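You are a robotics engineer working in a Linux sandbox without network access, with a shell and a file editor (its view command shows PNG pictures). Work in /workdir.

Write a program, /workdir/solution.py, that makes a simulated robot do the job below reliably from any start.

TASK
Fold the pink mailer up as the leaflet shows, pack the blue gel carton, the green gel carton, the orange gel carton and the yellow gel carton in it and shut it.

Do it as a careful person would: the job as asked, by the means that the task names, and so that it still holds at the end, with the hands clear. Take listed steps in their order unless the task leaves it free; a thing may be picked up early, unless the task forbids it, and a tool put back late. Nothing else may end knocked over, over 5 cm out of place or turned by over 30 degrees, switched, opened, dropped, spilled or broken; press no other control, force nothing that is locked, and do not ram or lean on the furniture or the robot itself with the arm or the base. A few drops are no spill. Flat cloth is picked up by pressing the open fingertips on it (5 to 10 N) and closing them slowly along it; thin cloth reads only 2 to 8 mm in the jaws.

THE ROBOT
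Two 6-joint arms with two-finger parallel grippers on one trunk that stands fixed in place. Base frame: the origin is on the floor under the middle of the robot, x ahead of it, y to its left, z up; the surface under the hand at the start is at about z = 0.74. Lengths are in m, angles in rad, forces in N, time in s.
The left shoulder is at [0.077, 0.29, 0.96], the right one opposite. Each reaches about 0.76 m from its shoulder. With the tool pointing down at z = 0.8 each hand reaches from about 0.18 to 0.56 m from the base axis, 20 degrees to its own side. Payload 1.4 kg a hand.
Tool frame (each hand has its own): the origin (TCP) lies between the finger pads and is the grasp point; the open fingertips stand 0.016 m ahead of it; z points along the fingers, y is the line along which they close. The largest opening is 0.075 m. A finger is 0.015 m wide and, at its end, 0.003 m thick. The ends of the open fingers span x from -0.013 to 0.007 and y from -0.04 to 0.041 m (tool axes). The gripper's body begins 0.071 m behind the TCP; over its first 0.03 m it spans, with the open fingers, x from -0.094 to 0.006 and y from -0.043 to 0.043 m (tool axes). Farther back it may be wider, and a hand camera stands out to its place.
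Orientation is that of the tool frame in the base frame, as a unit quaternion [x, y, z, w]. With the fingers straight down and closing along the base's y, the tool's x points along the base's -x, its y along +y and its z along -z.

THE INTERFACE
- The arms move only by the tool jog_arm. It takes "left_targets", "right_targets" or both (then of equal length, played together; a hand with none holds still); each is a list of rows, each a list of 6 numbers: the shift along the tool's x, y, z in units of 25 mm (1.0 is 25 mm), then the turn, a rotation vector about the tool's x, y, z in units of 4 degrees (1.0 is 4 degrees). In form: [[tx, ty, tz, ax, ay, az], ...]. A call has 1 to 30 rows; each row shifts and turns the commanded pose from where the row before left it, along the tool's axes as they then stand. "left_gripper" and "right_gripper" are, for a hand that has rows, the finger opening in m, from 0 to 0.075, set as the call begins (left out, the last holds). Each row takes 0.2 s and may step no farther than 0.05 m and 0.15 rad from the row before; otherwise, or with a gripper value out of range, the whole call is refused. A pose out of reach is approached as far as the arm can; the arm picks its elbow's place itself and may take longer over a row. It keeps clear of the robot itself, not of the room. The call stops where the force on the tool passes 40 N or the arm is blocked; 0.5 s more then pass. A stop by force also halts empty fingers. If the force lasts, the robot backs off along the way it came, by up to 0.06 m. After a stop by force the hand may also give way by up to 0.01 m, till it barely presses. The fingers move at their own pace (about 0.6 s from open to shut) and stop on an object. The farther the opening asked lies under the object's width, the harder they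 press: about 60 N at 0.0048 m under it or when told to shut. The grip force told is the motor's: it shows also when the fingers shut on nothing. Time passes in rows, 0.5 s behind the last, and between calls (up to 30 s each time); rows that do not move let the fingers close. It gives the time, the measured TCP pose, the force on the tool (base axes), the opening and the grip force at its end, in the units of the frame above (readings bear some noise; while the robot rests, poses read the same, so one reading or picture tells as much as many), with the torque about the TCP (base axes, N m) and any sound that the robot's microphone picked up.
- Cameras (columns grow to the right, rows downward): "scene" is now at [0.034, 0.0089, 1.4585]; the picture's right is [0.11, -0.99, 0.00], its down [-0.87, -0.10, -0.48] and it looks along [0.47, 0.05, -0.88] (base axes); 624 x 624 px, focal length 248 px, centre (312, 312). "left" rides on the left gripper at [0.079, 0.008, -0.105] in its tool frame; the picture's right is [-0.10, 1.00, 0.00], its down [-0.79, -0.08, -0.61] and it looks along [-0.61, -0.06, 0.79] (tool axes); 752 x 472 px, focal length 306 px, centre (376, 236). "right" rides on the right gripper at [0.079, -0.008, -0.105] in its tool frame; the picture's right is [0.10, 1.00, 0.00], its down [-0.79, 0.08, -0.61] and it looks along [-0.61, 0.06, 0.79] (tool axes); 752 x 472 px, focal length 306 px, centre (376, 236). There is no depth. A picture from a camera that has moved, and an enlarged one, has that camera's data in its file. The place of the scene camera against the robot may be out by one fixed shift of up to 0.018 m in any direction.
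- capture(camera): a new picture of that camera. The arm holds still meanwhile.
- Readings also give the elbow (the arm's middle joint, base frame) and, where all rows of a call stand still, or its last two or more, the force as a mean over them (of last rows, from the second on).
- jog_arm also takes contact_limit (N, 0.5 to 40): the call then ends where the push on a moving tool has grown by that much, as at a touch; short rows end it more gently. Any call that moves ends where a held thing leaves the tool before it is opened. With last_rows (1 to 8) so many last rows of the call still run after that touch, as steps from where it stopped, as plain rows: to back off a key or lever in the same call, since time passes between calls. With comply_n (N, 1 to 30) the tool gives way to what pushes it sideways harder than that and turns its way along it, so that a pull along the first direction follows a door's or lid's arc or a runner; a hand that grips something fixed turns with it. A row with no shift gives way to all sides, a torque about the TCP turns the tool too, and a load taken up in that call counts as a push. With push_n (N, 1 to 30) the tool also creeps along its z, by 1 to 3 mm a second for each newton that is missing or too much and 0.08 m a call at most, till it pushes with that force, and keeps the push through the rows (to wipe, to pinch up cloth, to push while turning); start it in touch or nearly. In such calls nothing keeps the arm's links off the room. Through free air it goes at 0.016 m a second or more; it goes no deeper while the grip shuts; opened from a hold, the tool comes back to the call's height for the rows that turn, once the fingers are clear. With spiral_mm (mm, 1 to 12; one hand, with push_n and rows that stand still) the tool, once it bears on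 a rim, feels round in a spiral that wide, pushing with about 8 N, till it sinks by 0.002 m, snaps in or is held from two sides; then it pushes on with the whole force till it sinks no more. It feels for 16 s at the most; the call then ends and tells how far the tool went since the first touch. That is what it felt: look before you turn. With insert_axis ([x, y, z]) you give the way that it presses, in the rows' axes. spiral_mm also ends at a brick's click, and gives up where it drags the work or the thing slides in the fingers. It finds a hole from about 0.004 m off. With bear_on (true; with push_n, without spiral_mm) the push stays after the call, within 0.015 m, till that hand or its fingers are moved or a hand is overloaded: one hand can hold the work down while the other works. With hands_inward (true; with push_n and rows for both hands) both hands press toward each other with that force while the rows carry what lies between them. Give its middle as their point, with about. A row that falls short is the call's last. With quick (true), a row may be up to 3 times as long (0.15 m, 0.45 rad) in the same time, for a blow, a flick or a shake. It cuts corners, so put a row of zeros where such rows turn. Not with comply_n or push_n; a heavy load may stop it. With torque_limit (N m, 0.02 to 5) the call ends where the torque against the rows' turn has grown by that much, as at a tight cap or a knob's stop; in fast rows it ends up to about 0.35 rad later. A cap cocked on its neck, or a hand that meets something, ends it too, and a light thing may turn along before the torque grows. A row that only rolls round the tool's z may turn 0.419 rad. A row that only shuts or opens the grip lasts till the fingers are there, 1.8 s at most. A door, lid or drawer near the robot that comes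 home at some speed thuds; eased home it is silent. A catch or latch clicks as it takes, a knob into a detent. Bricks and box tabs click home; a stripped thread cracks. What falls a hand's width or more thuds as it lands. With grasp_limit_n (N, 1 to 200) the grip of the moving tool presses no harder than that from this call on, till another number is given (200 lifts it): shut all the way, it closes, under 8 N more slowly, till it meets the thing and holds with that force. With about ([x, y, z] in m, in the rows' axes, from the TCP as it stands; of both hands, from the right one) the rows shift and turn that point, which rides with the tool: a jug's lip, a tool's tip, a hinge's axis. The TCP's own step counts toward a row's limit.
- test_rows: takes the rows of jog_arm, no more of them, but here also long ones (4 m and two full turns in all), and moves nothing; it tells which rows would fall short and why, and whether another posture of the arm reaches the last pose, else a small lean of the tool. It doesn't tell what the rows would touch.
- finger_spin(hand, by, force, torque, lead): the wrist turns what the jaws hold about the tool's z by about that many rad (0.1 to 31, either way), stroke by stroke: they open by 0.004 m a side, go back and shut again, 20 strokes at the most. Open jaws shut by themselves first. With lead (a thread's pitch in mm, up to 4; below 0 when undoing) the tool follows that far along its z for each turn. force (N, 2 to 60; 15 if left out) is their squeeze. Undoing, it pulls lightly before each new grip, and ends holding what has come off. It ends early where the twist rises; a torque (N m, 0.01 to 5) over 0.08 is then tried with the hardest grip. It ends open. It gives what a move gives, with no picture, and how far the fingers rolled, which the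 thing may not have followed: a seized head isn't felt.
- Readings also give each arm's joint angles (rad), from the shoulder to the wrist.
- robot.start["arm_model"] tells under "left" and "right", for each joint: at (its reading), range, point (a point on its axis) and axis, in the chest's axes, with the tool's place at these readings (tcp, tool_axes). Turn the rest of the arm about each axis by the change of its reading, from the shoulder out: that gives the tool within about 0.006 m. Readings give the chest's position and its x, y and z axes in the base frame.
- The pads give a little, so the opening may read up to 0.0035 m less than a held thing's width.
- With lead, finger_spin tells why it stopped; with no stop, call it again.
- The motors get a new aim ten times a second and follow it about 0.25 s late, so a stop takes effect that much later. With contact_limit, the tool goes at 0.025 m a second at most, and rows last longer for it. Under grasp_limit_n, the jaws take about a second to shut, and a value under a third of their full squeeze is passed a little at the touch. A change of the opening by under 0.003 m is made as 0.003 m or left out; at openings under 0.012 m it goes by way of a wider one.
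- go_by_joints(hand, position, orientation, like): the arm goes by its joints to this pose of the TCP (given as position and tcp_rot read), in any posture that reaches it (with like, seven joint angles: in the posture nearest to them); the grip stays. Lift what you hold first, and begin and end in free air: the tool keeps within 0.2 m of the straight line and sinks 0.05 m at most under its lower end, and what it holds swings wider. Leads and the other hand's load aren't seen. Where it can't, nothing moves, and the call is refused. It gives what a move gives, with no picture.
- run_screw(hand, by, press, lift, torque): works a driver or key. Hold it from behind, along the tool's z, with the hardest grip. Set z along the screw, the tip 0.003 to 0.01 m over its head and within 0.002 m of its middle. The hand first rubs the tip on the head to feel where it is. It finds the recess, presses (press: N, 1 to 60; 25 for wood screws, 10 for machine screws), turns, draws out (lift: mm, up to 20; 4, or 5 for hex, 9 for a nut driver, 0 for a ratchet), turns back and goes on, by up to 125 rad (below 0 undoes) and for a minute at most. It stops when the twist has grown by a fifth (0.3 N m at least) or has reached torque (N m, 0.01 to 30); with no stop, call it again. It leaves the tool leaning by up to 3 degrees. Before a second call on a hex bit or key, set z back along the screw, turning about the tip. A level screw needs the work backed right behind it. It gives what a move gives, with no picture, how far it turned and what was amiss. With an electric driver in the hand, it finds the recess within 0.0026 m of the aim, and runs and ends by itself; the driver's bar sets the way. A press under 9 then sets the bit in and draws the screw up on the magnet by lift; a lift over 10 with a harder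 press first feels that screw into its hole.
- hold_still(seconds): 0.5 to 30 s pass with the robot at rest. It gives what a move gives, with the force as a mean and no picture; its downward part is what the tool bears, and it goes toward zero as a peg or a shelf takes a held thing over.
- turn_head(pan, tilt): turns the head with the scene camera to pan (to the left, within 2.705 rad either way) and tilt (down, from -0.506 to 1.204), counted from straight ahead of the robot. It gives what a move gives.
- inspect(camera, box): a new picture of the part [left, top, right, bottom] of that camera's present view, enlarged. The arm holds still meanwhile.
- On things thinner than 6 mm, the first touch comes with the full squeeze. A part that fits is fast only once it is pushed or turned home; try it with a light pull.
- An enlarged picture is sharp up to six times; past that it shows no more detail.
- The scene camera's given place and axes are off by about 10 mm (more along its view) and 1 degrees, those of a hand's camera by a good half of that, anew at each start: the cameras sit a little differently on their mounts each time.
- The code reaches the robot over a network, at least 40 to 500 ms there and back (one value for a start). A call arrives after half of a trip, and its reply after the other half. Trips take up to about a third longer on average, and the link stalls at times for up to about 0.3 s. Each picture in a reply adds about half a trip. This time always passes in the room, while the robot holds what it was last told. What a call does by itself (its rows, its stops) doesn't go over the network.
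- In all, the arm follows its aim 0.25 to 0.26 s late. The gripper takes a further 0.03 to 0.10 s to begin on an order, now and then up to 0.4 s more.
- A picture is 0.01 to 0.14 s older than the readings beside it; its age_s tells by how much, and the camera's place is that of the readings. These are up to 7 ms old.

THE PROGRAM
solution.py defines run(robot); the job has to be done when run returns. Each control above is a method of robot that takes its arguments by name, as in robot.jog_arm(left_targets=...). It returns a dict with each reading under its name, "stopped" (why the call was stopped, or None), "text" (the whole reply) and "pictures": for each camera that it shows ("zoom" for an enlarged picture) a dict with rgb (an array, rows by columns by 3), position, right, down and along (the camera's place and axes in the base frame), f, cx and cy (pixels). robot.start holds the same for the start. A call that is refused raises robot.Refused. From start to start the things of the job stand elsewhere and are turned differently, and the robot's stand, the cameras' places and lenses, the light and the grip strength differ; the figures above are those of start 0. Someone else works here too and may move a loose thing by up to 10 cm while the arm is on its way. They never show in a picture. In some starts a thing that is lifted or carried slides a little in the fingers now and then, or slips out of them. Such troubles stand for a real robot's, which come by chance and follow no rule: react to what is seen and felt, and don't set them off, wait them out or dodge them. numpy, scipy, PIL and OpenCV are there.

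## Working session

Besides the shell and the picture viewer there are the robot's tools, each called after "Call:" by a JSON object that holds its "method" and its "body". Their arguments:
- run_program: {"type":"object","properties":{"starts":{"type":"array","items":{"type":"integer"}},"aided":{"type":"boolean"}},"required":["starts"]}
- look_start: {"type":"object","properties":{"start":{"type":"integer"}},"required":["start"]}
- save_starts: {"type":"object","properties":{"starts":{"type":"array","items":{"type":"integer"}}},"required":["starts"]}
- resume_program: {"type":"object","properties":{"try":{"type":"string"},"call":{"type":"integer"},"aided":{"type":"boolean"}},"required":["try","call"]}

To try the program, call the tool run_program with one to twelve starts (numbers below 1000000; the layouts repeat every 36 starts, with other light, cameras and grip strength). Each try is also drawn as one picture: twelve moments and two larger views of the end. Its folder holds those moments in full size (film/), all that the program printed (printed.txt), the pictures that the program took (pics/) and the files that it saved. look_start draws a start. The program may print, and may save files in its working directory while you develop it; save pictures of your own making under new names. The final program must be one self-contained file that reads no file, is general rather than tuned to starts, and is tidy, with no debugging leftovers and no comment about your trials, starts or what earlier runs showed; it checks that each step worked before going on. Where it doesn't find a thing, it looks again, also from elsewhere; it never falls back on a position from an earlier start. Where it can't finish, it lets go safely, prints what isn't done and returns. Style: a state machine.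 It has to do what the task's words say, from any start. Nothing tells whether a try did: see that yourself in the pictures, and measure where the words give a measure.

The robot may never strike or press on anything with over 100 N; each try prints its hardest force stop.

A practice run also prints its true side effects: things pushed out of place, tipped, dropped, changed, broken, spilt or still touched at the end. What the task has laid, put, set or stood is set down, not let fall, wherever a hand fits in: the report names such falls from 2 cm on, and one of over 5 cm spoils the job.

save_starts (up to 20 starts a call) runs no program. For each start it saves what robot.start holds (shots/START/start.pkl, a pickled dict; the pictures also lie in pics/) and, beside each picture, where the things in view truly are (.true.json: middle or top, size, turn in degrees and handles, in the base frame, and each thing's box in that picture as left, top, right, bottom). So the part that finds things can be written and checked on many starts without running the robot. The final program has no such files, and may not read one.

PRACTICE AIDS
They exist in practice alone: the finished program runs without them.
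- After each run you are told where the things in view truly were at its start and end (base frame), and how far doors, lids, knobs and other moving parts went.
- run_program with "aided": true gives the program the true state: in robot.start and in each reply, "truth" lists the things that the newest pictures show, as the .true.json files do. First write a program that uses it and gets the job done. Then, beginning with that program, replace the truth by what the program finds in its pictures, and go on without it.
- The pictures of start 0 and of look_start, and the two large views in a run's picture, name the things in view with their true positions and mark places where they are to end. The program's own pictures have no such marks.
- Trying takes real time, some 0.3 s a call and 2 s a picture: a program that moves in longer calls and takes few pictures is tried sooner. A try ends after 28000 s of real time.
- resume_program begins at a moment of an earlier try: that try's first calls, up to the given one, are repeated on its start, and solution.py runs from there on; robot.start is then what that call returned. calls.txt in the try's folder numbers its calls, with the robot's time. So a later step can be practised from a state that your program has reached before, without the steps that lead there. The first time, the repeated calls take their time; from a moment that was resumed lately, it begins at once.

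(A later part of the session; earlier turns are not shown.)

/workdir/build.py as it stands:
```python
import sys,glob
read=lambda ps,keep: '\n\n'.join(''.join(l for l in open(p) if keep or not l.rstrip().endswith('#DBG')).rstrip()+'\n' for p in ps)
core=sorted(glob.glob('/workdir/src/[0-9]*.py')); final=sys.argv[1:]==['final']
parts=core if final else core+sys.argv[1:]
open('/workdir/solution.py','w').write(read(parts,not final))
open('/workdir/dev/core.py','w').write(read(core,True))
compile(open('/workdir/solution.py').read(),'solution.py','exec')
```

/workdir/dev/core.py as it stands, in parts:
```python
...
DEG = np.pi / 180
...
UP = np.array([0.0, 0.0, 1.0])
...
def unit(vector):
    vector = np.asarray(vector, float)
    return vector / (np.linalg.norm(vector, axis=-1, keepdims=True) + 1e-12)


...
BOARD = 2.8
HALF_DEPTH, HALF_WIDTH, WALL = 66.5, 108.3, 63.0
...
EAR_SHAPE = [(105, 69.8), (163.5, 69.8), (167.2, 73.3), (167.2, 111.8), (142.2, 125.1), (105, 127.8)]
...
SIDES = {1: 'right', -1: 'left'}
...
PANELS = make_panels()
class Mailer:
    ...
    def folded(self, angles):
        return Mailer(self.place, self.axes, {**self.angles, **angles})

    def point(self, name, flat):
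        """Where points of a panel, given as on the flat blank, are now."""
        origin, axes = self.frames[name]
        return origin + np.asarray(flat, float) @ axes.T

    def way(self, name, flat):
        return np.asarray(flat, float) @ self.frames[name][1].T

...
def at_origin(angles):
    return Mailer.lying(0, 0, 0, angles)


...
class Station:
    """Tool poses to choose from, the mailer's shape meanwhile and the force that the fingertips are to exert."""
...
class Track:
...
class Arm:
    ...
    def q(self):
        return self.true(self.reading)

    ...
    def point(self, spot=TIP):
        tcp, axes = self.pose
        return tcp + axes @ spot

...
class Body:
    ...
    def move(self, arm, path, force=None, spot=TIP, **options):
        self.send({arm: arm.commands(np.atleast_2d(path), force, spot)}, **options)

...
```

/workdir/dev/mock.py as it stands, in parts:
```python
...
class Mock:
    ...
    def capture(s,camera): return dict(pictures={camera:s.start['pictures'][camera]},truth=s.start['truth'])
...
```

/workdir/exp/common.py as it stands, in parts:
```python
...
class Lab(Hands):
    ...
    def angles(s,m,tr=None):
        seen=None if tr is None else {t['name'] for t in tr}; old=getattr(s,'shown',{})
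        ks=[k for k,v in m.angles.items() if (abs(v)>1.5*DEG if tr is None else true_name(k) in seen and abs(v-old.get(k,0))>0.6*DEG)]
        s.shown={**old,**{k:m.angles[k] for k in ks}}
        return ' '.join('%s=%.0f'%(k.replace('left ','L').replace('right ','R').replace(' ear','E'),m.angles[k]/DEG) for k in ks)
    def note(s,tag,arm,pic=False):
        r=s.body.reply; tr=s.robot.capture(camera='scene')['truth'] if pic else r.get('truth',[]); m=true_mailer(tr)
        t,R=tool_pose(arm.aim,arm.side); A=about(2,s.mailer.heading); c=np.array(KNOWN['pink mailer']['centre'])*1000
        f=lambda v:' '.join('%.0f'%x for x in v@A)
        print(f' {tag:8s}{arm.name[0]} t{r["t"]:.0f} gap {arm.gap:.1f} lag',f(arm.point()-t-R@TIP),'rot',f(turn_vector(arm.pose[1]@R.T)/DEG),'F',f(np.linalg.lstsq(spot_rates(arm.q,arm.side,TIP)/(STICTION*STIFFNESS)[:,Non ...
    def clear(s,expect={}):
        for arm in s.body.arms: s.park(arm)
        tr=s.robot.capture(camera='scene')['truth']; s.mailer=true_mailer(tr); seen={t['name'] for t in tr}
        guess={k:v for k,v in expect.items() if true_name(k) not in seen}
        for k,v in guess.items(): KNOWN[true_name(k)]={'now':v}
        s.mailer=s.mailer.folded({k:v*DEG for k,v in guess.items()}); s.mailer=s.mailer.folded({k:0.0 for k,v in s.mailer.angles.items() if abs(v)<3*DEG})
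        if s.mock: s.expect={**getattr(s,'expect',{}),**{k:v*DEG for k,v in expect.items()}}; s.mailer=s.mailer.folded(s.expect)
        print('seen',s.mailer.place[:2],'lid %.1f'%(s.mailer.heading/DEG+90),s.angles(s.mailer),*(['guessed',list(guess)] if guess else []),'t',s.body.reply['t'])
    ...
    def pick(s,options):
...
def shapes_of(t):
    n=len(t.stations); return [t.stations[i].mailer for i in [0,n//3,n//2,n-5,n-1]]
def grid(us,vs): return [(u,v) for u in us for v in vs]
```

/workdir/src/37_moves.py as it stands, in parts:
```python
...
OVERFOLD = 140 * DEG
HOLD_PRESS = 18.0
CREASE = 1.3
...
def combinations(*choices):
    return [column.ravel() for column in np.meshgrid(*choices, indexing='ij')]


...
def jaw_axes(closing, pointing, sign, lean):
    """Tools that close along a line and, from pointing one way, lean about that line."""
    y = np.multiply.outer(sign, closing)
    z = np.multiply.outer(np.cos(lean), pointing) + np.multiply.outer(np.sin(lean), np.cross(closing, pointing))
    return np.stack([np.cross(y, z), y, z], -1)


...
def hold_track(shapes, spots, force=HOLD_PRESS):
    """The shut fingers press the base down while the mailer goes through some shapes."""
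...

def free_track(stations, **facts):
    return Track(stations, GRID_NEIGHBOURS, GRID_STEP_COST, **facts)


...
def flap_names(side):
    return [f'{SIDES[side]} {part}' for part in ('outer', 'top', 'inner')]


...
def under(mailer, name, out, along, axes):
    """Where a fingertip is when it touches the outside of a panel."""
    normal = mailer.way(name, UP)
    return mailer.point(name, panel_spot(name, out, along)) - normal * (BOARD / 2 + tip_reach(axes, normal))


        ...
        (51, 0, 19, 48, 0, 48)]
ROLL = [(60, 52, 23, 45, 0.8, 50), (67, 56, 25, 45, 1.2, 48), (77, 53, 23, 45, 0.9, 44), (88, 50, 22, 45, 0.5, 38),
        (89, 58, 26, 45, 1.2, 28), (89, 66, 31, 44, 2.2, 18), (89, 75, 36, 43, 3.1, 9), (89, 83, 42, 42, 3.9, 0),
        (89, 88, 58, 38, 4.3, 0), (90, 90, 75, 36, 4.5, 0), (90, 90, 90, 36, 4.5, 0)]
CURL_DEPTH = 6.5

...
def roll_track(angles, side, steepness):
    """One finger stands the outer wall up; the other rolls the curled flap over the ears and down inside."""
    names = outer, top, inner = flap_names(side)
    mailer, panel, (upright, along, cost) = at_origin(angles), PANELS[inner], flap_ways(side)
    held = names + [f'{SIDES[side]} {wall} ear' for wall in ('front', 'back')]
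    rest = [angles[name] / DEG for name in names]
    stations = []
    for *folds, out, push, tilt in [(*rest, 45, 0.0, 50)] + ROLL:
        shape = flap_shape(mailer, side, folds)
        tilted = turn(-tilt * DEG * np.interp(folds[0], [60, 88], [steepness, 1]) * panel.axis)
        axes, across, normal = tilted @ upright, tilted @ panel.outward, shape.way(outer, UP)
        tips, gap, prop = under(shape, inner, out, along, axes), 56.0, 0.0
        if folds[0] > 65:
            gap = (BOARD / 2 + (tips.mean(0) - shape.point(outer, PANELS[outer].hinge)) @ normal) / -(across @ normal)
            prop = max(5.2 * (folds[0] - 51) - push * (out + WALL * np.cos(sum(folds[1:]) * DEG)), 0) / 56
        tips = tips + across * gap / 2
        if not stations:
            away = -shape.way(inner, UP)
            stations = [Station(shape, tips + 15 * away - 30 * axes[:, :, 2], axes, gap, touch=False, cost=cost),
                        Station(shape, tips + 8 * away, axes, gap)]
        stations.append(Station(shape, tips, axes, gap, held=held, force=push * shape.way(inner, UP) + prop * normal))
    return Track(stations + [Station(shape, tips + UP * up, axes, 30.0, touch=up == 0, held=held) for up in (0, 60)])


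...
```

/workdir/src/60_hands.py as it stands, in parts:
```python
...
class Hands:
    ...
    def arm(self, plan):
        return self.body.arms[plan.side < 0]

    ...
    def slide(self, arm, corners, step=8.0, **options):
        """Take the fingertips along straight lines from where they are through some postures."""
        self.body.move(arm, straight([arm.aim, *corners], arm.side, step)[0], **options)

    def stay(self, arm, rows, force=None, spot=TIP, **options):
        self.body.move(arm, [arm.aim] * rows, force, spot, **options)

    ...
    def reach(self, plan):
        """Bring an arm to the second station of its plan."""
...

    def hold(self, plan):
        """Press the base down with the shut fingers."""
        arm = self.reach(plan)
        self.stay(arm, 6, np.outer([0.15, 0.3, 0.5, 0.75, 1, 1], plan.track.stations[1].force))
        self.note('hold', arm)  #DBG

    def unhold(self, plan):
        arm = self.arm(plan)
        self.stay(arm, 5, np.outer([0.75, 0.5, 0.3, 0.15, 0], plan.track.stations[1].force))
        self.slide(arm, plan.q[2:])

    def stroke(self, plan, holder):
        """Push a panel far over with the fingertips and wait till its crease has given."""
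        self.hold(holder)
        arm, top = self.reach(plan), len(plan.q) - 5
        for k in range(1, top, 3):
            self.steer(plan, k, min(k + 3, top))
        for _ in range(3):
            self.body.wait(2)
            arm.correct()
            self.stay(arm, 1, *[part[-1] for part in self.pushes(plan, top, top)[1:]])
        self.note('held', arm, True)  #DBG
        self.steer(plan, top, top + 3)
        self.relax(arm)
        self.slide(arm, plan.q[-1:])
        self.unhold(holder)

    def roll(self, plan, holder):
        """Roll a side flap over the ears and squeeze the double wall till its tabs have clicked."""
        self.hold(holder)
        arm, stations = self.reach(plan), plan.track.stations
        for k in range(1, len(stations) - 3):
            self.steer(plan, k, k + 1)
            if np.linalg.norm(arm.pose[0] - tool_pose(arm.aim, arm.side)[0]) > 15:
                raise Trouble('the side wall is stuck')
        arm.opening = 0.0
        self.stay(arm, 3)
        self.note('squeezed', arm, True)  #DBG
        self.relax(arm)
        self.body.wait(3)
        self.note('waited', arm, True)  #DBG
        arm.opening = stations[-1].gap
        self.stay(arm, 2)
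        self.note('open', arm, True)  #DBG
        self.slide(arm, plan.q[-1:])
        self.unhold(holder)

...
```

Call:
{"method": "resume_program", "body": {"try": "033_start7", "call": 347, "aided": true}}

```text
start 7: the program ran to its end; ended at 1054 s after 108 calls; force stops 0; side effects: box is still touched; box right side is still touched; box right inner is still touched; box lid is still touched; picture: runs/037_start7/film.png
truly, at the start (base frame, m): pink mailer middle [0.402, -0.069, 0.741], turned -71.0 degrees; blue gel carton middle [0.419, -0.454, 0.766], turned -90.0 degrees; pink mailer inside top [0.406, -0.068, 0.743], turned -71.0 degrees; green gel carton middle [0.489, -0.457, 0.766], turned -95.0 degrees; orange gel carton middle [0.559, -0.461, 0.766], turned -92.0 degrees; yellow gel carton middle [0.629, -0.465, 0.766], turned -96.0 degrees; pink mailer front wall middle [0.309, -0.1, 0.741], turned to 0.0 degrees (shut 90.0, open 0.0); pink mailer left front ear middle [0.267, 0.028, 0.741], turned to -0.0 degrees (shut 90.0, open 0.0); pink mailer left outer wall middle [0.357, 0.064, 0.741], turned to 0.0 degrees (shut 90.0, open 0.0); pink mailer left wall top middle [0.346, 0.097, 0.741], turned to 0.0 degrees (shut 90.0, open 0.0); pink mailer left inner wall middle [0.335, 0.129, 0.741], turned to 0.0 degrees (shut 90.0, open 0.0); pink mailer right front ear middle [0.353, -0.227, 0.741], turned to -0.0 degrees (shut 90.0, open 0.0); pink mailer back wall middle [0.495, -0.038, 0.741], turned to -0.0 degrees (shut 90.0, open 0.0); pink mailer left back ear middle [0.451, 0.09, 0.741], turned to 0.0 degrees (shut 90.0, open 0.0); pink mailer right outer wall middle [0.446, -0.202, 0.741], turned to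 0.0 degrees (shut 90.0, open 0.0); pink mailer right wall top middle [0.458, -0.235, 0.741], turned to 0.0 degrees (shut 90.0, open 0.0)
truly, at the end (base frame, m): pink mailer middle [0.38, 0.0, 0.741], turned -90.0 degrees; pink mailer inside top [0.384, 0.0, 0.743], turned -90.0 degrees; orange gel carton middle [0.559, -0.461, 0.766], turned -92.0 degrees; yellow gel carton middle [0.629, -0.465, 0.766], turned -96.0 degrees; pink mailer right front ear middle [0.337, -0.105, 0.777], turned to 89.4 degrees (shut 90.0, open 0.0); pink mailer right wall top middle [0.38, -0.107, 0.808], turned to 28.0 degrees (shut 90.0, open 0.0); pink mailer right inner wall middle [0.38, -0.085, 0.787], turned to 112.0 degrees (shut 90.0, open 0.0); pink mailer left front ear middle [0.336, 0.113, 0.777], turned to 74.6 degrees (shut 90.0, open 0.0); pink mailer right outer wall middle [0.38, -0.108, 0.773], turned to 89.4 degrees (shut 90.0, open 0.0); pink mailer left outer wall middle [0.38, 0.14, 0.742], turned to 0.0 degrees (shut 90.0, open 0.0); pink mailer left back ear middle [0.424, 0.113, 0.777], turned to 75.6 degrees (shut 90.0, open 0.0); pink mailer left wall top middle [0.38, 0.175, 0.742], turned to 0.3 degrees (shut 90.0, open 0.0); pink mailer front wall middle [0.307, 0.0, 0.772], turned to 78.4 degrees (shut 90.0, open 0.0); pink mailer left inner wall middle [0.38, 0.208, 0.752], turned to 18.6 degrees (shut 90.0, open 0.0); pink mailer back wall middle [0.453, 0.0, 0.773], turned to 78.2 degrees (shut 90.0, open 0.0); pink mailer left lid wing middle [0.479, 0.121, 0.867], turned to 0.3 degrees (shut 90.0, open 0.0)
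truly, parts that move: pink mailer front wall turns from 90 (shut) to 0 (open) degrees: 0 at the start, 0 to 79.2 on the way, 78.4 at the end; pink mailer left front ear turns from 90 (shut) to 0 (open) degrees: -0 at the start, -0 to 74.6 on the way, 74.6 at the end; pink mailer left outer wall turns from 90 (shut) to 0 (open) degrees: 0 at the start, 0 to 0 on the way, 0 at the end; pink mailer left wall top turns from 90 (shut) to 0 (open) degrees: 0 at the start, 0 to 0.3 on the way, 0.3 at the end; pink mailer left inner wall turns from 90 (shut) to 0 (open) degrees: 0 at the start, 0 to 18.6 on the way, 18.6 at the end; pink mailer right front ear turns from 90 (shut) to 0 (open) degrees: -0 at the start, -0 to 107.8 on the way, 89.4 at the end; pink mailer back wall turns from 90 (shut) to 0 (open) degrees: -0 at the start, -0 to 78.2 on the way, 78.2 at the end; pink mailer left back ear turns from 90 (shut) to 0 (open) degrees: 0 at the start, 0 to 75.7 on the way, 75.6 at the end
nch   r t949 gap 2.7 lag -2 1 2 rot -0 1 0 F -0 -0 -2 | RbackE=76 Router=52 Rtop=14 Rinner=6 | moved 0 0 -0 0
 at 4    r t952 gap 3.0 lag 2 -0 -0 rot -0 0 0 F 3 -0 -2 | RfrontE=77 Router=45 Rtop=46 | moved 0 0 -0 0
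 at 6    r t955 gap 3.0 lag 3 -0 -2 rot -0 0 -0 F 1 0 2 | Router=40 Rtop=73 | moved 0 0 -0 0
 at 7    r t957 gap 2.7 lag 2 -1 -1 rot -0 1 -0 F 1 1 1 | Router=38 Rtop=85 | moved 0 0 -0 0
 held    r t967 gap 2.7 lag 1 -1 -2 rot -0 0 -0 F 1 1 1 |  | moved 0 0 -0 0
 at 11   r t972 gap 2.7 lag 4 1 0 rot 0 -0 -0 F -1 -0 0 | Router=42 Rtop=51 | moved 0 0 -0 0
 off     r t977 gap 19.8 lag 2 -0 -1 rot -0 -0 -0 F -1 0 4 | Rtop=49 Rinner=12 | moved 0 0 -0 0
seen [380.   0.] lid 0.0 front=77 back=73 RfrontE=77 RbackE=76 Router=49 Rtop=42 Rinner=19 LfrontE=75 LbackE=76 Linner=19 guessed ['right outer', 'right top', 'right inner'] t 994.3
plan right cost 0.00 tip [156.7 -30.   76.8] z [-7.7  0.  -6.4] x [ -0. -10.  -0.]
plan left cost 0.00 tip [-80.  -30.    3.5] z [ 3.1 -2.7 -9.1] x [-9.5 -0.4 -3.1]
 hold    l t1016 gap 0.0 lag -0 1 -3 rot 1 0 0 F 0 -1 -16 |  | moved 0 0 -0 0
 at 2    r t1030 gap 55.5 lag 1 0 1 rot 0 0 -0 F -3 0 -2 | Router=46 Rinner=13 | moved 0 0 -0 0
 at 3    r t1033 gap 55.5 lag -1 -1 -1 rot -0 -0 0 F -2 0 -2 | RfrontE=81 RbackE=78 Router=60 Rinner=18 | moved 0 0 -0 0
 at 4    r t1035 gap 55.5 lag 0 -1 -0 rot -0 0 0 F -4 1 -3 | RfrontE=83 RbackE=81 Router=67 Rinner=19 | moved 0 0 -0 0
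 at 5    r t1037 gap 55.9 lag -0 0 0 rot 0 0 -0 F -3 -0 -2 | RfrontE=86 RbackE=85 Router=78 | moved 0 0 -0 0
 at 6    r t1038 gap 58.9 lag -2 -0 2 rot -0 1 0 F -4 0 -2 | RfrontE=95 RbackE=98 Router=90 Rinner=18 | moved 0 0 -0 0
 at 7    r t1040 gap 58.5 lag -4 -0 3 rot -0 1 0 F -3 0 -5 | RfrontE=100 RbackE=102 Router=92 Rinner=30 | moved 0 0 -0 0
 at 8    r t1042 gap 55.9 lag -4 0 4 rot 0 1 -0 F -1 0 -7 | back=74 RfrontE=107 RbackE=105 Router=94 Rinner=43 | moved 0 0 -0 0
 at 9    r t1044 gap 51.7 lag -5 0 9 rot 0 2 -0 F -0 1 -10 | RfrontE=108 RbackE=104 Rinner=56 | moved 0 0 -0 0
 at 10   r t1046 gap 47.5 lag -2 0 11 rot 0 1 0 F 1 1 -14 | RfrontE=99 RbackE=97 Router=92 Rinner=87 | moved 0 0 -0 0
 at 11   r t1049 gap 37.6 lag -2 2 10 rot 0 1 -0 F -0 1 -25 | back=76 RfrontE=90 RbackE=90 Router=90 Rinner=105 | moved 0 0 -0 0
 at 12   r t1052 gap 30.0 lag -3 2 14 rot 1 1 -0 F -1 2 -30 | back=77 RfrontE=90 RbackE=89 Rinner=111 | moved 0 0 -0 0
 at 13   r t1054 gap 26.2 lag -6 2 17 rot 1 2 -0 F -0 3 -28 | front=78 | moved 0 0 -0 0
TROUBLE the side wall is stuck
```

```bash
cd /workdir && cat runs/037_start7/printed.txt | head -20 && ls runs/037_start7 runs/037_start7/film runs/037_start7/pics | head -60; tail -5 runs/037_start7/calls.txt
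```

```text
seen [380.   0.] lid 0.0  t 811.8
seen [380.   0.] lid 0.0 front=79 back=73 RfrontE=75 RbackE=75 Rinner=19 LfrontE=75 LbackE=75 Linner=19 guessed ['front', 'back', 'right inner', 'left inner', 'right front ear', 'left front ear', 'right back ear', 'left back ear'] t 811.8
plan right cost 0.00 tip [227.8 -30.    2.9] z [-7.9  0.  -6.2] x [ -0. -10.  -0.]
plan left cost 0.00 tip [-80.  -30.    3.5] z [ 3.1 -2.7 -9.1] x [-9.5 -0.4 -3.1]
 hold    l t833 gap 0.0 lag -2 0 -3 rot 0 1 -1 F -0 -0 -18 | RfrontE=77 LbackE=76 | moved 0 0 -0 0
 at 4    r t855 gap 0.0 lag -1 -2 0 rot -1 0 -0 F -2 -0 1 | Router=22 Rtop=8 Rinner=33 | moved 0 0 1 0
 at 7    r t866 gap 0.0 lag -0 1 -0 rot 1 -0 0 F -1 -0 -1 | front=77 RfrontE=87 RbackE=86 Router=81 Rinner=32 | moved 0 0 -0 0
 at 8    r t869 gap 0.0 lag 0 -0 -2 rot -0 -0 0 F -2 -0 -2 | RfrontE=91 RbackE=91 Router=91 Rinner=33 | moved 0 0 -0 0
 held    r t882 gap 0.0 lag -1 0 -1 rot -0 -0 0 F -0 0 0 | Rwing=1 | moved 0 0 -0 0
 at 11   r t893 gap 0.0 lag 1 1 0 rot 0 -0 0 F 1 0 2 | Rinner=21 | moved 0 0 -0 0
seen [380.   0.] lid 0.0 front=77 back=73 RfrontE=91 RbackE=91 Router=51 Rinner=19 LfrontE=75 LbackE=76 Linner=19 guessed ['right outer', 'right top', 'right inner'] t 914.4
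plan right cost 0.00 tip [148.9 -40.   48.9] z [-3.4 -0.  -9.4] x [  0. -10.   0.]
plan left cost 0.00 tip [-80.  -30.    3.5] z [ 3.1 -2.7 -9.1] x [-9.5 -0.4 -3.1]
 hold    l t936 gap 0.0 lag -1 2 -3 rot 1 1 -1 F -0 -0 -17 | RfrontE=77 | moved 0 0 -0 0
 pinch   r t949 gap 2.7 lag -2 1 2 rot -0 1 0 F -0 -0 -2 | RbackE=76 Router=52 Rtop=14 Rinner=6 | moved 0 0 -0 0
 at 4    r t952 gap 3.0 lag 2 -0 -0 rot -0 0 0 F 3 -0 -2 | RfrontE=77 Router=45 Rtop=46 | moved 0 0 -0 0
 at 6    r t955 gap 3.0 lag 3 -0 -2 rot -0 0 -0 F 1 0 2 | Router=40 Rtop=73 | moved 0 0 -0 0
 at 7    r t957 gap 2.7 lag 2 -1 -1 rot -0 1 -0 F 1 1 1 | Router=38 Rtop=85 | moved 0 0 -0 0
 held    r t967 gap 2.7 lag 1 -1 -2 rot -0 0 -0 F 1 1 1 |  | moved 0 0 -0 0
 at 11   r t972 gap 2.7 lag 4 1 0 rot 0 -0 -0 F -1 -0 0 | Router=42 Rtop=51 | moved 0 0 -0 0
runs/037_start7:
calls.txt
film
film.png
log.pkl
pics
printed.txt
solution.py

runs/037_start7/film:
00_807s.png
01_809s.png
02_812s.png
03_813s.png
04_857s.png
05_882s.png
06_915s.png
07_967s.png
08_968s.png
09_995s.png
10_1048s.png
11_1054s.png

runs/037_start7/pics:
408_scene.json
408_scene.png
411_scene.json
411_scene.png
412_scene.json
412_scene.png
446_scene.json
446_scene.png
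460_scene.json
460_scene.png
479_scene.json
479_scene.png
488_scene.json
488_scene.png
451 1047.5 s jog_arm
452 1049.2 s jog_arm
453 1050.3 s jog_arm
454 1052.1 s jog_arm
455 1053.5 s jog_arm
```

View /workdir/runs/037_start7/film.png

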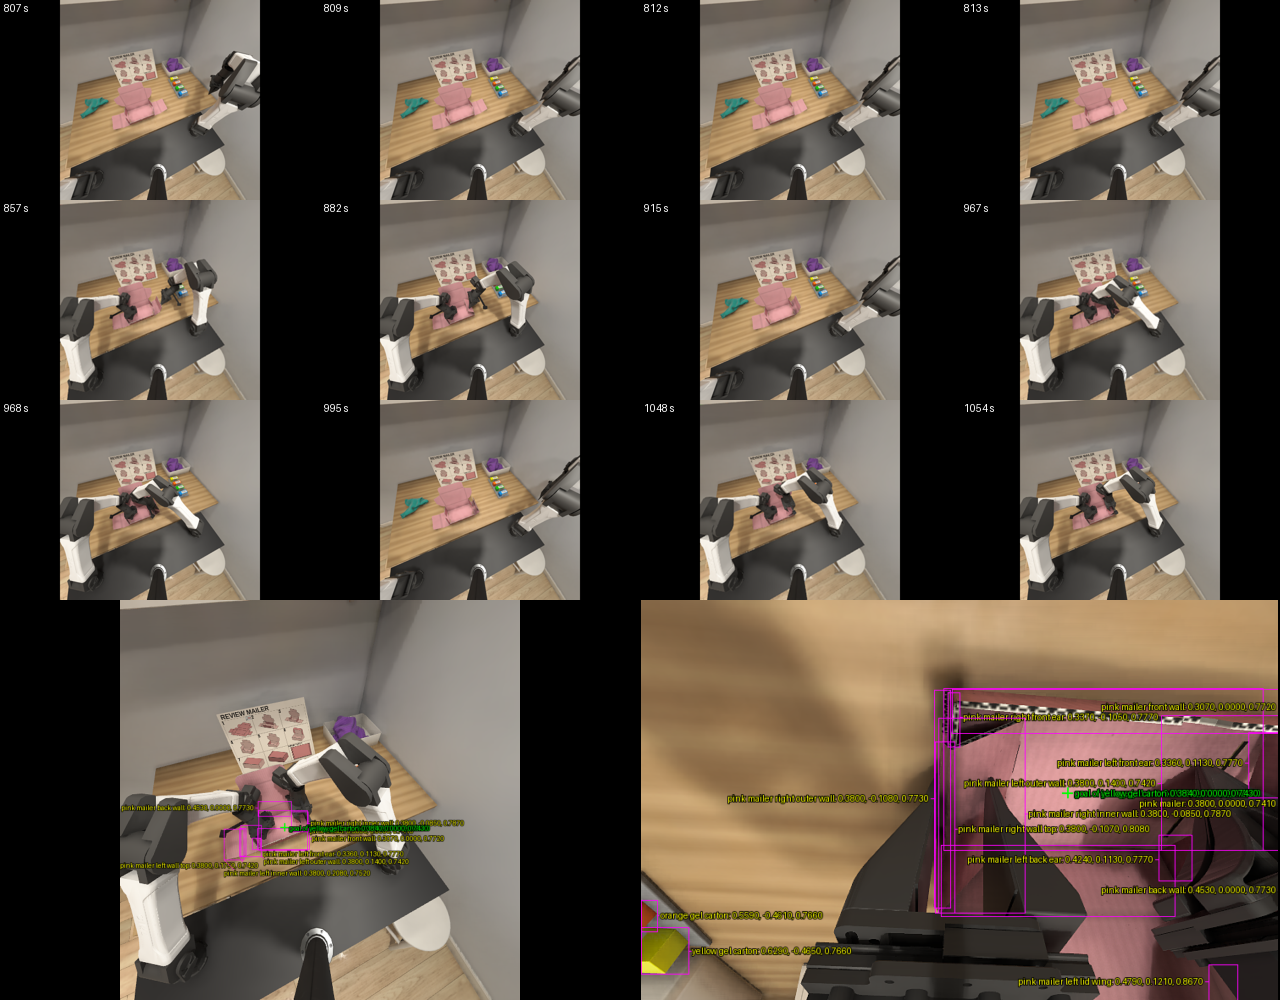

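```bash
cd /workdir && grep -n " 99[0-9]\.\| 98[0-9]\." runs/037_start7/calls.txt | head; python3 - <<'E'
import re
s=open('src/37_moves.py').read()
a=s.index("ROLL = ["); b=s.index("CURL_DEPTH")
s=s[:a]+'''ROLL = [(58, 53, 15, 16, 1.0, 52), (70, 58, 17, 16, 1.8, 50), (79, 58, 17, 16, 1.8, 41), (87, 58, 17, 16, 1.8, 33),
        (87, 67, 22, 16, 4.5, 21), (88, 76, 28, 16, 7.0, 9), (88, 88, 38, 16, 10.5, 0), (89, 90, 60, 17, 11.0, 0),
        (90, 90, 75, 19, 11.0, 0), (90, 90, 90, 22, 11.0, 0)]
'''+s[b:]
s=s.replace("for *folds, out, push, tilt in [(*rest, 45, 0.0, 50)] + ROLL:","for *folds, out, push, tilt in [(*rest, 16, 0.0, 52)] + ROLL:")
s=s.replace("""        tips, gap, prop = under(shape, inner, out, along, axes), 56.0, 0.0
        if folds[0] > 65:
            gap = (BOARD / 2 + (tips.mean(0) - shape.point(outer, PANELS[outer].hinge)) @ normal) / -(across @ normal)
            prop = max(5.2 * (folds[0] - 51) - push * (out + WALL * np.cos(sum(folds[1:]) * DEG)), 0) / 56
""","""        tips, gap, prop = under(shape, inner, out, along, axes), 26.0, 0.0
        if folds[0] > 65:
            gap = (BOARD / 2 + (tips.mean(0) - shape.point(outer, PANELS[outer].hinge)) @ normal) / -(across @ normal)
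            prop = (3.9 * (folds[0] - 46) - push * (out + WALL * np.cos(sum(folds[1:]) * DEG))) / 58
        drag = 0.6 * push * np.interp(folds[2], [25, 60], [0, 1]) * shape.way(inner, panel.outward)
""")
s=s.replace("force=push * shape.way(inner, UP) + prop * normal))","force=push * shape.way(inner, UP) + prop * normal + drag))")
open('src/37_moves.py','w').write(s)
s=open('src/60_hands.py').read()
s=s.replace("""        arm, stations = self.reach(plan), plan.track.stations
""","""        arm, stations = self.reach(plan), plan.track.stations
        self.note('near', arm, arm.name)  #DBG
""")
s=s.replace("self.note('squeezed', arm, True)","self.note('squeezed', arm, arm.name)").replace("self.note('waited', arm, True)","self.note('waited', arm)").replace("self.note('open', arm, True)","self.note('open', arm)")
open('src/60_hands.py','w').write(s)
s=open('exp/common.py').read()
s=s.replace("s.robot.capture(camera='scene')['truth'] if pic else","s.robot.capture(camera='scene' if pic is True else pic)['truth'] if pic else")
open('exp/common.py','w').write(s)
E
cat > exp/a.py <<'E'
def steps(lab):
    A=lambda:lab.mailer.angles
    lab.clear({'front':77,'back':73,'right outer':46,'right top':49,'right inner':13,'left inner':19,'right front ear':77,'left front ear':75,'right back ear':76,'left back ear':75})
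    for sd,nm in list(SIDES.items())[:1]:
        o,tp,n=flap_names(sd)
        base=grid([-sd*80,-sd*50,-sd*20],[-30,0,30])
        both=lambda ts:lab.pick([(t,hold_track(shapes_of(t),base)) for t in ts])
        lab.roll(*both([roll_track(A(),sd,e) for e in(1,0.85)])); lab.clear({n:90,tp:90,o:90})
E
python3 build.py exp/common.py exp/a.py && python3 dev/mock.py 7 @380,0,0 | tail -22
```

```text
422:422 980.5 s jog_arm
423:423 987.7 s jog_arm
424:424 989.5 s jog_arm
425:425 994.3 s jog_arm
426:426 994.8 s capture
seen [380.   0.] lid 0.0  t 7.6000000000000005
seen [380.   0.] lid 0.0 front=77 back=73 RfrontE=77 RbackE=76 Router=46 Rtop=49 Rinner=13 LfrontE=75 LbackE=75 Linner=19 guessed ['front', 'back', 'right outer', 'right top', 'right inner', 'left inner', 'right front ear', 'left front ear', 'right back ear', 'left back ear'] t 7.6000000000000005
plan right cost 0.00 tip [159.7 -30.   58.8] z [-7.8  1.4 -6.1] x [-1.1 -9.9 -0.9]
plan left cost 0.00 tip [-80.  -30.    3.5] z [ 3.1 -2.7 -9.1] x [-9.5 -0.4 -3.1]
 hold    l t20 gap 2.7 lag -16 -6 -37 rot 0 3 -1 F -0 -0 -4 |  | moved 0 0 -0 0
 near    r t25 gap 26.0 lag 0 -0 -0 rot -0 -0 -0 F -2 0 -2 |  | moved 0 0 -0 0
 at 2    r t26 gap 26.0 lag 0 -0 -0 rot -0 -0 -0 F -2 0 -2 |  | moved 0 0 -0 0
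 at 3    r t28 gap 26.0 lag -1 -1 -1 rot -0 -0 0 F -1 0 -1 |  | moved 0 0 -0 0
 at 4    r t30 gap 24.9 lag -1 -2 -1 rot -0 -0 0 F -1 0 -1 |  | moved 0 0 -0 0
 at 5    r t31 gap 24.2 lag -2 -1 0 rot -0 0 0 F -0 -0 -0 |  | moved 0 0 -0 0
 at 6    r t33 gap 24.2 lag -2 -0 0 rot -0 1 0 F 0 -0 -0 |  | moved 0 0 -0 0
 at 7    r t35 gap 24.7 lag 4 -4 -6 rot -1 -1 -0 F -0 -0 -1 |  | moved 0 0 -0 0
 at 8    r t38 gap 25.2 lag 0 -1 -3 rot -0 0 -0 F 0 -0 -1 |  | moved 0 0 -0 0
 at 9    r t40 gap 25.0 lag -9 0 -5 rot -0 2 -0 F 0 -0 -0 |  | moved 0 0 -0 0
 at 10   r t41 gap 22.5 lag -6 1 -2 rot 0 1 -0 F -0 -0 -3 |  | moved 0 0 -0 0
 at 11   r t42 gap 19.0 lag 5 -1 1 rot -0 -1 0 F 1 -0 -2 |  | moved 0 0 -0 0
 at 12   r t43 gap 14.0 lag 12 -2 3 rot -0 -2 -0 F 1 -0 -2 |  | moved 0 0 -0 0
 squeezedr t44 gap 2.7 lag 6 1 3 rot -0 -1 0 F -1 0 2 |  | moved 0 0 -0 0
 waited  r t49 gap 2.7 lag 4 2 -0 rot 0 -0 0 F -1 -0 -3 |  | moved 0 0 -0 0
 open    r t50 gap 30.0 lag 4 2 -0 rot 0 -0 0 F -1 -0 -3 |  | moved 0 0 -0 0
seen [380.   0.] lid 0.0 front=77 back=73 RfrontE=77 RbackE=76 Router=90 Rtop=90 Rinner=90 LfrontE=75 LbackE=75 Linner=19 guessed ['right inner', 'right top', 'right outer'] t 72.19999999999999
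start 7 sim 72 calls 35 cpu 1.2
```

Call:
{"method": "resume_program", "body": {"try": "037_start7", "call": 426, "aided": true}}

```text
start 7: the program ran to its end; ended at 1045 s after 27 calls; force stops 0; side effects: box is still touched; box right inner is still touched; box lid is still touched; picture: runs/038_start7/film.png
truly, at the start (base frame, m): pink mailer middle [0.402, -0.069, 0.741], turned -71.0 degrees; blue gel carton middle [0.419, -0.454, 0.766], turned -90.0 degrees; pink mailer inside top [0.406, -0.068, 0.743], turned -71.0 degrees; green gel carton middle [0.489, -0.457, 0.766], turned -95.0 degrees; orange gel carton middle [0.559, -0.461, 0.766], turned -92.0 degrees; yellow gel carton middle [0.629, -0.465, 0.766], turned -96.0 degrees; pink mailer front wall middle [0.309, -0.1, 0.741], turned to 0.0 degrees (shut 90.0, open 0.0); pink mailer left front ear middle [0.267, 0.028, 0.741], turned to -0.0 degrees (shut 90.0, open 0.0); pink mailer left outer wall middle [0.357, 0.064, 0.741], turned to 0.0 degrees (shut 90.0, open 0.0); pink mailer left wall top middle [0.346, 0.097, 0.741], turned to 0.0 degrees (shut 90.0, open 0.0); pink mailer left inner wall middle [0.335, 0.129, 0.741], turned to 0.0 degrees (shut 90.0, open 0.0); pink mailer right front ear middle [0.353, -0.227, 0.741], turned to -0.0 degrees (shut 90.0, open 0.0); pink mailer back wall middle [0.495, -0.038, 0.741], turned to -0.0 degrees (shut 90.0, open 0.0); pink mailer left back ear middle [0.451, 0.09, 0.741], turned to 0.0 degrees (shut 90.0, open 0.0); pink mailer right outer wall middle [0.446, -0.202, 0.741], turned to 0.0 degrees (shut 90.0, open 0.0); pink mailer right wall top middle [0.458, -0.235, 0.741], turned to 0.0 degrees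 (shut 90.0, open 0.0)
truly, at the end (base frame, m): pink mailer middle [0.38, 0.0, 0.741], turned -90.0 degrees; pink mailer inside top [0.384, 0.0, 0.743], turned -90.0 degrees; orange gel carton middle [0.559, -0.461, 0.766], turned -92.0 degrees; yellow gel carton middle [0.629, -0.465, 0.766], turned -96.0 degrees; pink mailer left front ear middle [0.335, 0.113, 0.778], turned to 74.6 degrees (shut 90.0, open 0.0); pink mailer right wall top middle [0.38, -0.1, 0.807], turned to 44.9 degrees (shut 90.0, open 0.0); pink mailer right inner wall middle [0.38, -0.067, 0.805], turned to 46.6 degrees (shut 90.0, open 0.0); pink mailer right front ear middle [0.333, -0.092, 0.777], turned to 116.1 degrees (shut 90.0, open 0.0); pink mailer left outer wall middle [0.38, 0.14, 0.741], turned to 0.0 degrees (shut 90.0, open 0.0); pink mailer right outer wall middle [0.38, -0.105, 0.773], turned to 95.1 degrees (shut 90.0, open 0.0); pink mailer left back ear middle [0.426, 0.112, 0.778], turned to 75.6 degrees (shut 90.0, open 0.0); pink mailer left wall top middle [0.38, 0.175, 0.742], turned to 0.3 degrees (shut 90.0, open 0.0); pink mailer right back ear middle [0.427, -0.095, 0.778], turned to 110.0 degrees (shut 90.0, open 0.0); pink mailer front wall middle [0.306, 0.0, 0.772], turned to 76.8 degrees (shut 90.0, open 0.0); pink mailer left inner wall middle [0.38, 0.208, 0.752], turned to 18.6 degrees (shut 90.0, open 0.0); pink mailer back wall middle [0.454, 0.0, 0.772], turned to 75.9 degrees (shut 90.0, open 0.0)
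truly, parts that move: pink mailer front wall turns from 90 (shut) to 0 (open) degrees: 0 at the start, 0 to 79.2 on the way, 76.8 at the end; pink mailer left front ear turns from 90 (shut) to 0 (open) degrees: -0 at the start, -0 to 74.6 on the way, 74.6 at the end; pink mailer left outer wall turns from 90 (shut) to 0 (open) degrees: 0 at the start, 0 to 0 on the way, 0 at the end; pink mailer left wall top turns from 90 (shut) to 0 (open) degrees: 0 at the start, 0 to 0.3 on the way, 0.3 at the end; pink mailer left inner wall turns from 90 (shut) to 0 (open) degrees: 0 at the start, 0 to 18.6 on the way, 18.6 at the end; pink mailer right front ear turns from 90 (shut) to 0 (open) degrees: -0 at the start, -0 to 116.1 on the way, 116.1 at the end; pink mailer back wall turns from 90 (shut) to 0 (open) degrees: -0 at the start, -0 to 75.9 on the way, 75.9 at the end; pink mailer left back ear turns from 90 (shut) to 0 (open) degrees: 0 at the start, 0 to 75.7 on the way, 75.6 at the end
seen [380.   0.] lid 0.0  t 998.2
seen [380.   0.] lid 0.0 front=77 back=73 RfrontE=77 RbackE=76 Router=46 Rtop=49 Rinner=13 LfrontE=75 LbackE=75 Linner=19 guessed ['front', 'back', 'right outer', 'right top', 'right inner', 'left inner', 'right front ear', 'left front ear', 'right back ear', 'left back ear'] t 998.2
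plan right cost 0.00 tip [159.7 -30.   58.8] z [-7.8  1.4 -6.1] x [-1.1 -9.9 -0.9]
plan left cost 0.00 tip [-80.  -30.    3.5] z [ 3.1 -2.7 -9.1] x [-9.5 -0.4 -3.1]
 hold    l t1014 gap 0.0 lag -1 -1 -3 rot 0 0 -0 F 1 -1 -19 | LbackE=76 | moved 0 0 -0 0
 near    r t1025 gap 25.5 lag 0 -0 -0 rot -0 -0 -0 F 2 -0 1 | Router=42 | moved 0 0 -0 0
 at 2    r t1028 gap 25.5 lag -1 -0 -1 rot -0 0 -0 F -1 -0 -2 | Router=47 | moved 0 0 -0 0
 at 3    r t1030 gap 25.5 lag -0 -2 -2 rot -0 -0 0 F -1 0 -1 | RfrontE=80 RbackE=78 Router=60 Rtop=50 Rinner=15 | moved 0 0 -0 0
 at 4    r t1032 gap 25.5 lag -1 -2 -1 rot -1 0 -0 F -2 -0 -2 | RfrontE=85 RbackE=84 Router=74 Rtop=53 | moved 0 0 -0 0
 at 5    r t1033 gap 25.5 lag -2 -1 1 rot -0 0 0 F -0 -0 -0 | RfrontE=87 RbackE=86 Router=81 Rtop=53 Rinner=16 | moved 0 0 -0 0
 at 6    r t1035 gap 25.5 lag -0 -1 2 rot -0 0 0 F -1 0 -1 | RfrontE=90 RbackE=95 Router=87 Rinner=17 | moved 0 0 -0 0
 at 7    r t1038 gap 25.8 lag -2 -2 2 rot -1 1 0 F -1 1 -7 | RfrontE=95 RbackE=100 Router=90 Rtop=51 Rinner=25 | moved 0 0 -0 0
 at 8    r t1042 gap 25.8 lag -4 -1 4 rot -1 1 0 F 0 2 -12 | back=74 RfrontE=107 RbackE=108 Router=94 Rtop=49 Rinner=34 | moved 0 0 -0 0
 at 9    r t1043 gap 25.5 lag -7 -1 10 rot -0 2 0 F -0 3 -20 | back=76 RfrontE=114 RbackE=110 Router=95 Rtop=46 Rinner=42 | moved 0 0 -0 0
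 at 10   r t1045 gap 22.0 lag -8 -2 15 rot -0 2 0 F -2 5 -32 | RfrontE=116 Rtop=45 Rinner=46 | moved 0 0 -0 0
TROUBLE the side wall is stuck
```

```bash
cd /workdir
python3 - <<'E'
s=open('src/37_moves.py').read()
a=s.index("ROLL = ["); b=s.index("CURL_DEPTH")
s=s[:a]+'''ROLL = [(58, 53, 15, 26, 0.8, 52), (70, 56, 17, 26, 1.3, 50), (79, 55, 16, 26, 1.0, 42), (88, 54, 16, 26, 0.8, 34),
        (89, 66, 22, 26, 2.8, 21), (90, 76, 29, 26, 4.5, 9), (90, 86, 40, 26, 6.4, 0), (90, 88, 60, 27, 6.5, 0),
        (90, 90, 75, 29, 6.5, 0), (90, 90, 90, 32, 6.5, 0)]
'''+s[b:]
s=s.replace("[(*rest, 16, 0.0, 52)]","[(*rest, 26, 0.0, 52)]").replace("axes), 26.0, 0.0","axes), 36.0, 0.0")
s=s.replace('''def free_track(''','''def ear_names(side):
    return [f'{SIDES[side]} {wall} ear' for wall in ('front', 'back')]


def cinch_track(angles, side):
    """The open fingers press on the sloping tops of two ears and close, which stands the front and back walls upright."""
    mailer, ears, spots = at_origin(angles), ear_names(side), []
    for ear, end in zip(ears, (-1, 1)):
        edge = np.c_[np.array(EAR_SHAPE[3:5]) * (side, end), (0, 0)]
        spots.append(edge[0] + np.interp(38.5, end * mailer.point(ear, edge)[:, 1], (0, 1)) * (edge[1] - edge[0]))
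    upright = {'front': 93 * DEG, 'back': 93 * DEG, **dict.fromkeys(ears, 95 * DEG)}
    sign, lean = combinations([1, -1], np.arange(-16, 17, 4) * DEG)
    stations = []
    for share in np.linspace(0, 1, 6):
        shape = mailer.folded({name: angles[name] + share * (angle - angles[name]) for name, angle in upright.items()})
        near, far = (shape.point(ear, spot) for ear, spot in zip(ears, spots))
        closing = unit(far - near)
        axes = jaw_axes(closing, unit(closing * closing[2] - UP), sign, lean)
        tips, gap = np.tile((near + far) / 2, (len(axes), 1)), min(np.linalg.norm(far - near) - 2, 75.0)
        if not stations:
            stations.append(Station(shape, tips + UP * 25, axes, gap, touch=False, cost=20 * lean ** 2))
        stations.append(Station(shape, tips, axes, gap, held=ears, force=-UP * CINCH_PRESS))
    return Track(stations + [Station(shape, tips + UP * 30, axes, gap, touch=False)])


def free_track(''')
s=s.replace("HOLD_PRESS = 18.0","HOLD_PRESS, CINCH_PRESS = 18.0, 15.0")
s=s.replace("held = names + [f'{SIDES[side]} {wall} ear' for wall in ('front', 'back')]","held = names + ear_names(side)")
open('src/37_moves.py','w').write(s)
s=open('src/60_hands.py').read()
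a=s.index("    def hold(self, plan):"); b=s.index("    def stroke(")
s=s[:a]+'''    def hold(self, plan):
        """Press the mailer down, and follow the stations that are left with the same force."""
        arm, stations = self.reach(plan), plan.track.stations
        self.stay(arm, 6, np.outer([0.15, 0.3, 0.5, 0.75, 1, 1], stations[1].force))
        self.note('hold', arm, arm.name)  #DBG
        for k in range(2, len(stations) - 1):
            arm.opening = stations[k].gap
            self.body.move(arm, plan.q[k], stations[k].force)
            self.note('cinch', arm)  #DBG

    def unhold(self, plan):
        arm = self.arm(plan)
        self.stay(arm, 5, np.outer([0.75, 0.5, 0.3, 0.15, 0], plan.track.stations[1].force))
        self.slide(arm, plan.q[-1:])

'''+s[b:]
open('src/60_hands.py','w').write(s)
E
cat > exp/a.py <<'E'
def steps(lab):
    A=lambda:lab.mailer.angles
    lab.clear({'front':77,'back':73,'right outer':44,'right top':49,'right inner':13,'left inner':19,'right front ear':77,'left front ear':75,'right back ear':76,'left back ear':75})
    for sd,nm in list(SIDES.items())[:1]:
        o,tp,n=flap_names(sd)
        up={**A(),'front':91*DEG,'back':91*DEG}
        p,h=lab.pick([(roll_track(up,sd,e),cinch_track(A(),-sd)) for e in(1,0.85)])
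        real=lab.mailer; lab.hold(h); lab.mailer=real.folded(up); lab.hold=lambda h:None
        lab.roll(p,h); lab.clear({n:90,tp:90,o:90})
E
python3 build.py exp/common.py exp/a.py && python3 dev/mock.py 7 @380,0,0 | tail -28
```

```text
seen [380.   0.] lid 0.0  t 7.6000000000000005
seen [380.   0.] lid 0.0 front=77 back=73 RfrontE=77 RbackE=76 Router=44 Rtop=49 Rinner=13 LfrontE=75 LbackE=75 Linner=19 guessed ['front', 'back', 'right outer', 'right top', 'right inner', 'left inner', 'right front ear', 'left front ear', 'right back ear', 'left back ear'] t 7.6000000000000005
plan right cost 0.00 tip [162.4 -30.   62.9] z [-7.8  1.4 -6.1] x [-1.1 -9.9 -0.9]
plan left cost 0.17 tip [-113.6   -0.5   62.1] z [ -0.    0.1 -10. ] x [-10.   -0.1  -0. ]
 hold    l t19 gap 75.0 lag -1 -19 -32 rot -5 -0 0 F 0 -0 -3 |  | moved 0 0 -0 0
 cinch   l t20 gap 65.7 lag -1 -19 -32 rot -5 -0 0 F 0 -1 1 |  | moved 0 0 -0 0
 cinch   l t20 gap 57.1 lag -1 -18 -32 rot -5 -0 0 F 0 -1 1 |  | moved 0 0 -0 0
 cinch   l t21 gap 49.1 lag -1 -17 -32 rot -4 -0 0 F 0 -0 0 |  | moved 0 0 -0 0
 cinch   l t22 gap 42.0 lag -0 -15 -33 rot -4 -0 0 F 0 -0 0 |  | moved 0 0 -0 0
 cinch   l t23 gap 35.7 lag 0 -13 -33 rot -3 -1 -0 F 0 -0 0 |  | moved 0 0 -0 0
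 near    r t28 gap 36.0 lag 0 -0 -0 rot -0 -0 -0 F -2 0 -2 |  | moved 0 0 -0 0
 at 2    r t30 gap 36.0 lag 0 -0 -0 rot -0 -0 -0 F -2 0 -2 |  | moved 0 0 -0 0
 at 3    r t33 gap 36.0 lag -1 -1 -1 rot -0 -0 0 F -1 0 -1 |  | moved 0 0 -0 0
 at 4    r t34 gap 35.2 lag -2 -2 -0 rot -0 0 0 F -1 0 -1 |  | moved 0 0 -0 0
 at 5    r t36 gap 34.5 lag -3 -0 2 rot -0 1 0 F -0 -0 -1 |  | moved 0 0 -0 0
 at 6    r t37 gap 34.4 lag -4 1 2 rot 0 1 0 F 0 -0 -0 |  | moved 0 0 -0 0
 at 7    r t40 gap 35.3 lag 4 -2 -4 rot -0 -1 -0 F -0 -0 -1 |  | moved 0 0 -0 0
 at 8    r t42 gap 35.3 lag 2 -1 -3 rot -0 -0 -0 F 0 -0 -1 |  | moved 0 0 -0 0
 at 9    r t44 gap 33.8 lag -3 0 -4 rot -0 1 -0 F 0 -0 -0 |  | moved 0 0 -0 0
 at 10   r t45 gap 29.3 lag -3 1 -1 rot 0 1 -0 F -0 0 -3 |  | moved 0 0 -0 0
 at 11   r t46 gap 22.4 lag 3 -3 1 rot -1 -0 0 F 0 0 -3 |  | moved 0 0 -0 0
 at 12   r t47 gap 14.6 lag 7 -1 2 rot -0 -1 -0 F 0 0 -3 |  | moved 0 0 -0 0
 squeezedr t49 gap 2.7 lag 4 3 2 rot 0 -1 -0 F -0 0 -0 |  | moved 0 0 -0 0
 waited  r t54 gap 2.7 lag 3 1 -0 rot 0 -0 0 F -1 -0 -3 |  | moved 0 0 -0 0
 open    r t55 gap 30.0 lag 3 1 -0 rot 0 -0 0 F -1 -0 -3 |  | moved 0 0 -0 0
seen [380.   0.] lid 0.0 front=77 back=73 RfrontE=77 RbackE=76 Router=90 Rtop=90 Rinner=90 LfrontE=75 LbackE=75 Linner=19 guessed ['right inner', 'right top', 'right outer'] t 77.79999999999998
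start 7 sim 78 calls 41 cpu 1.2
```

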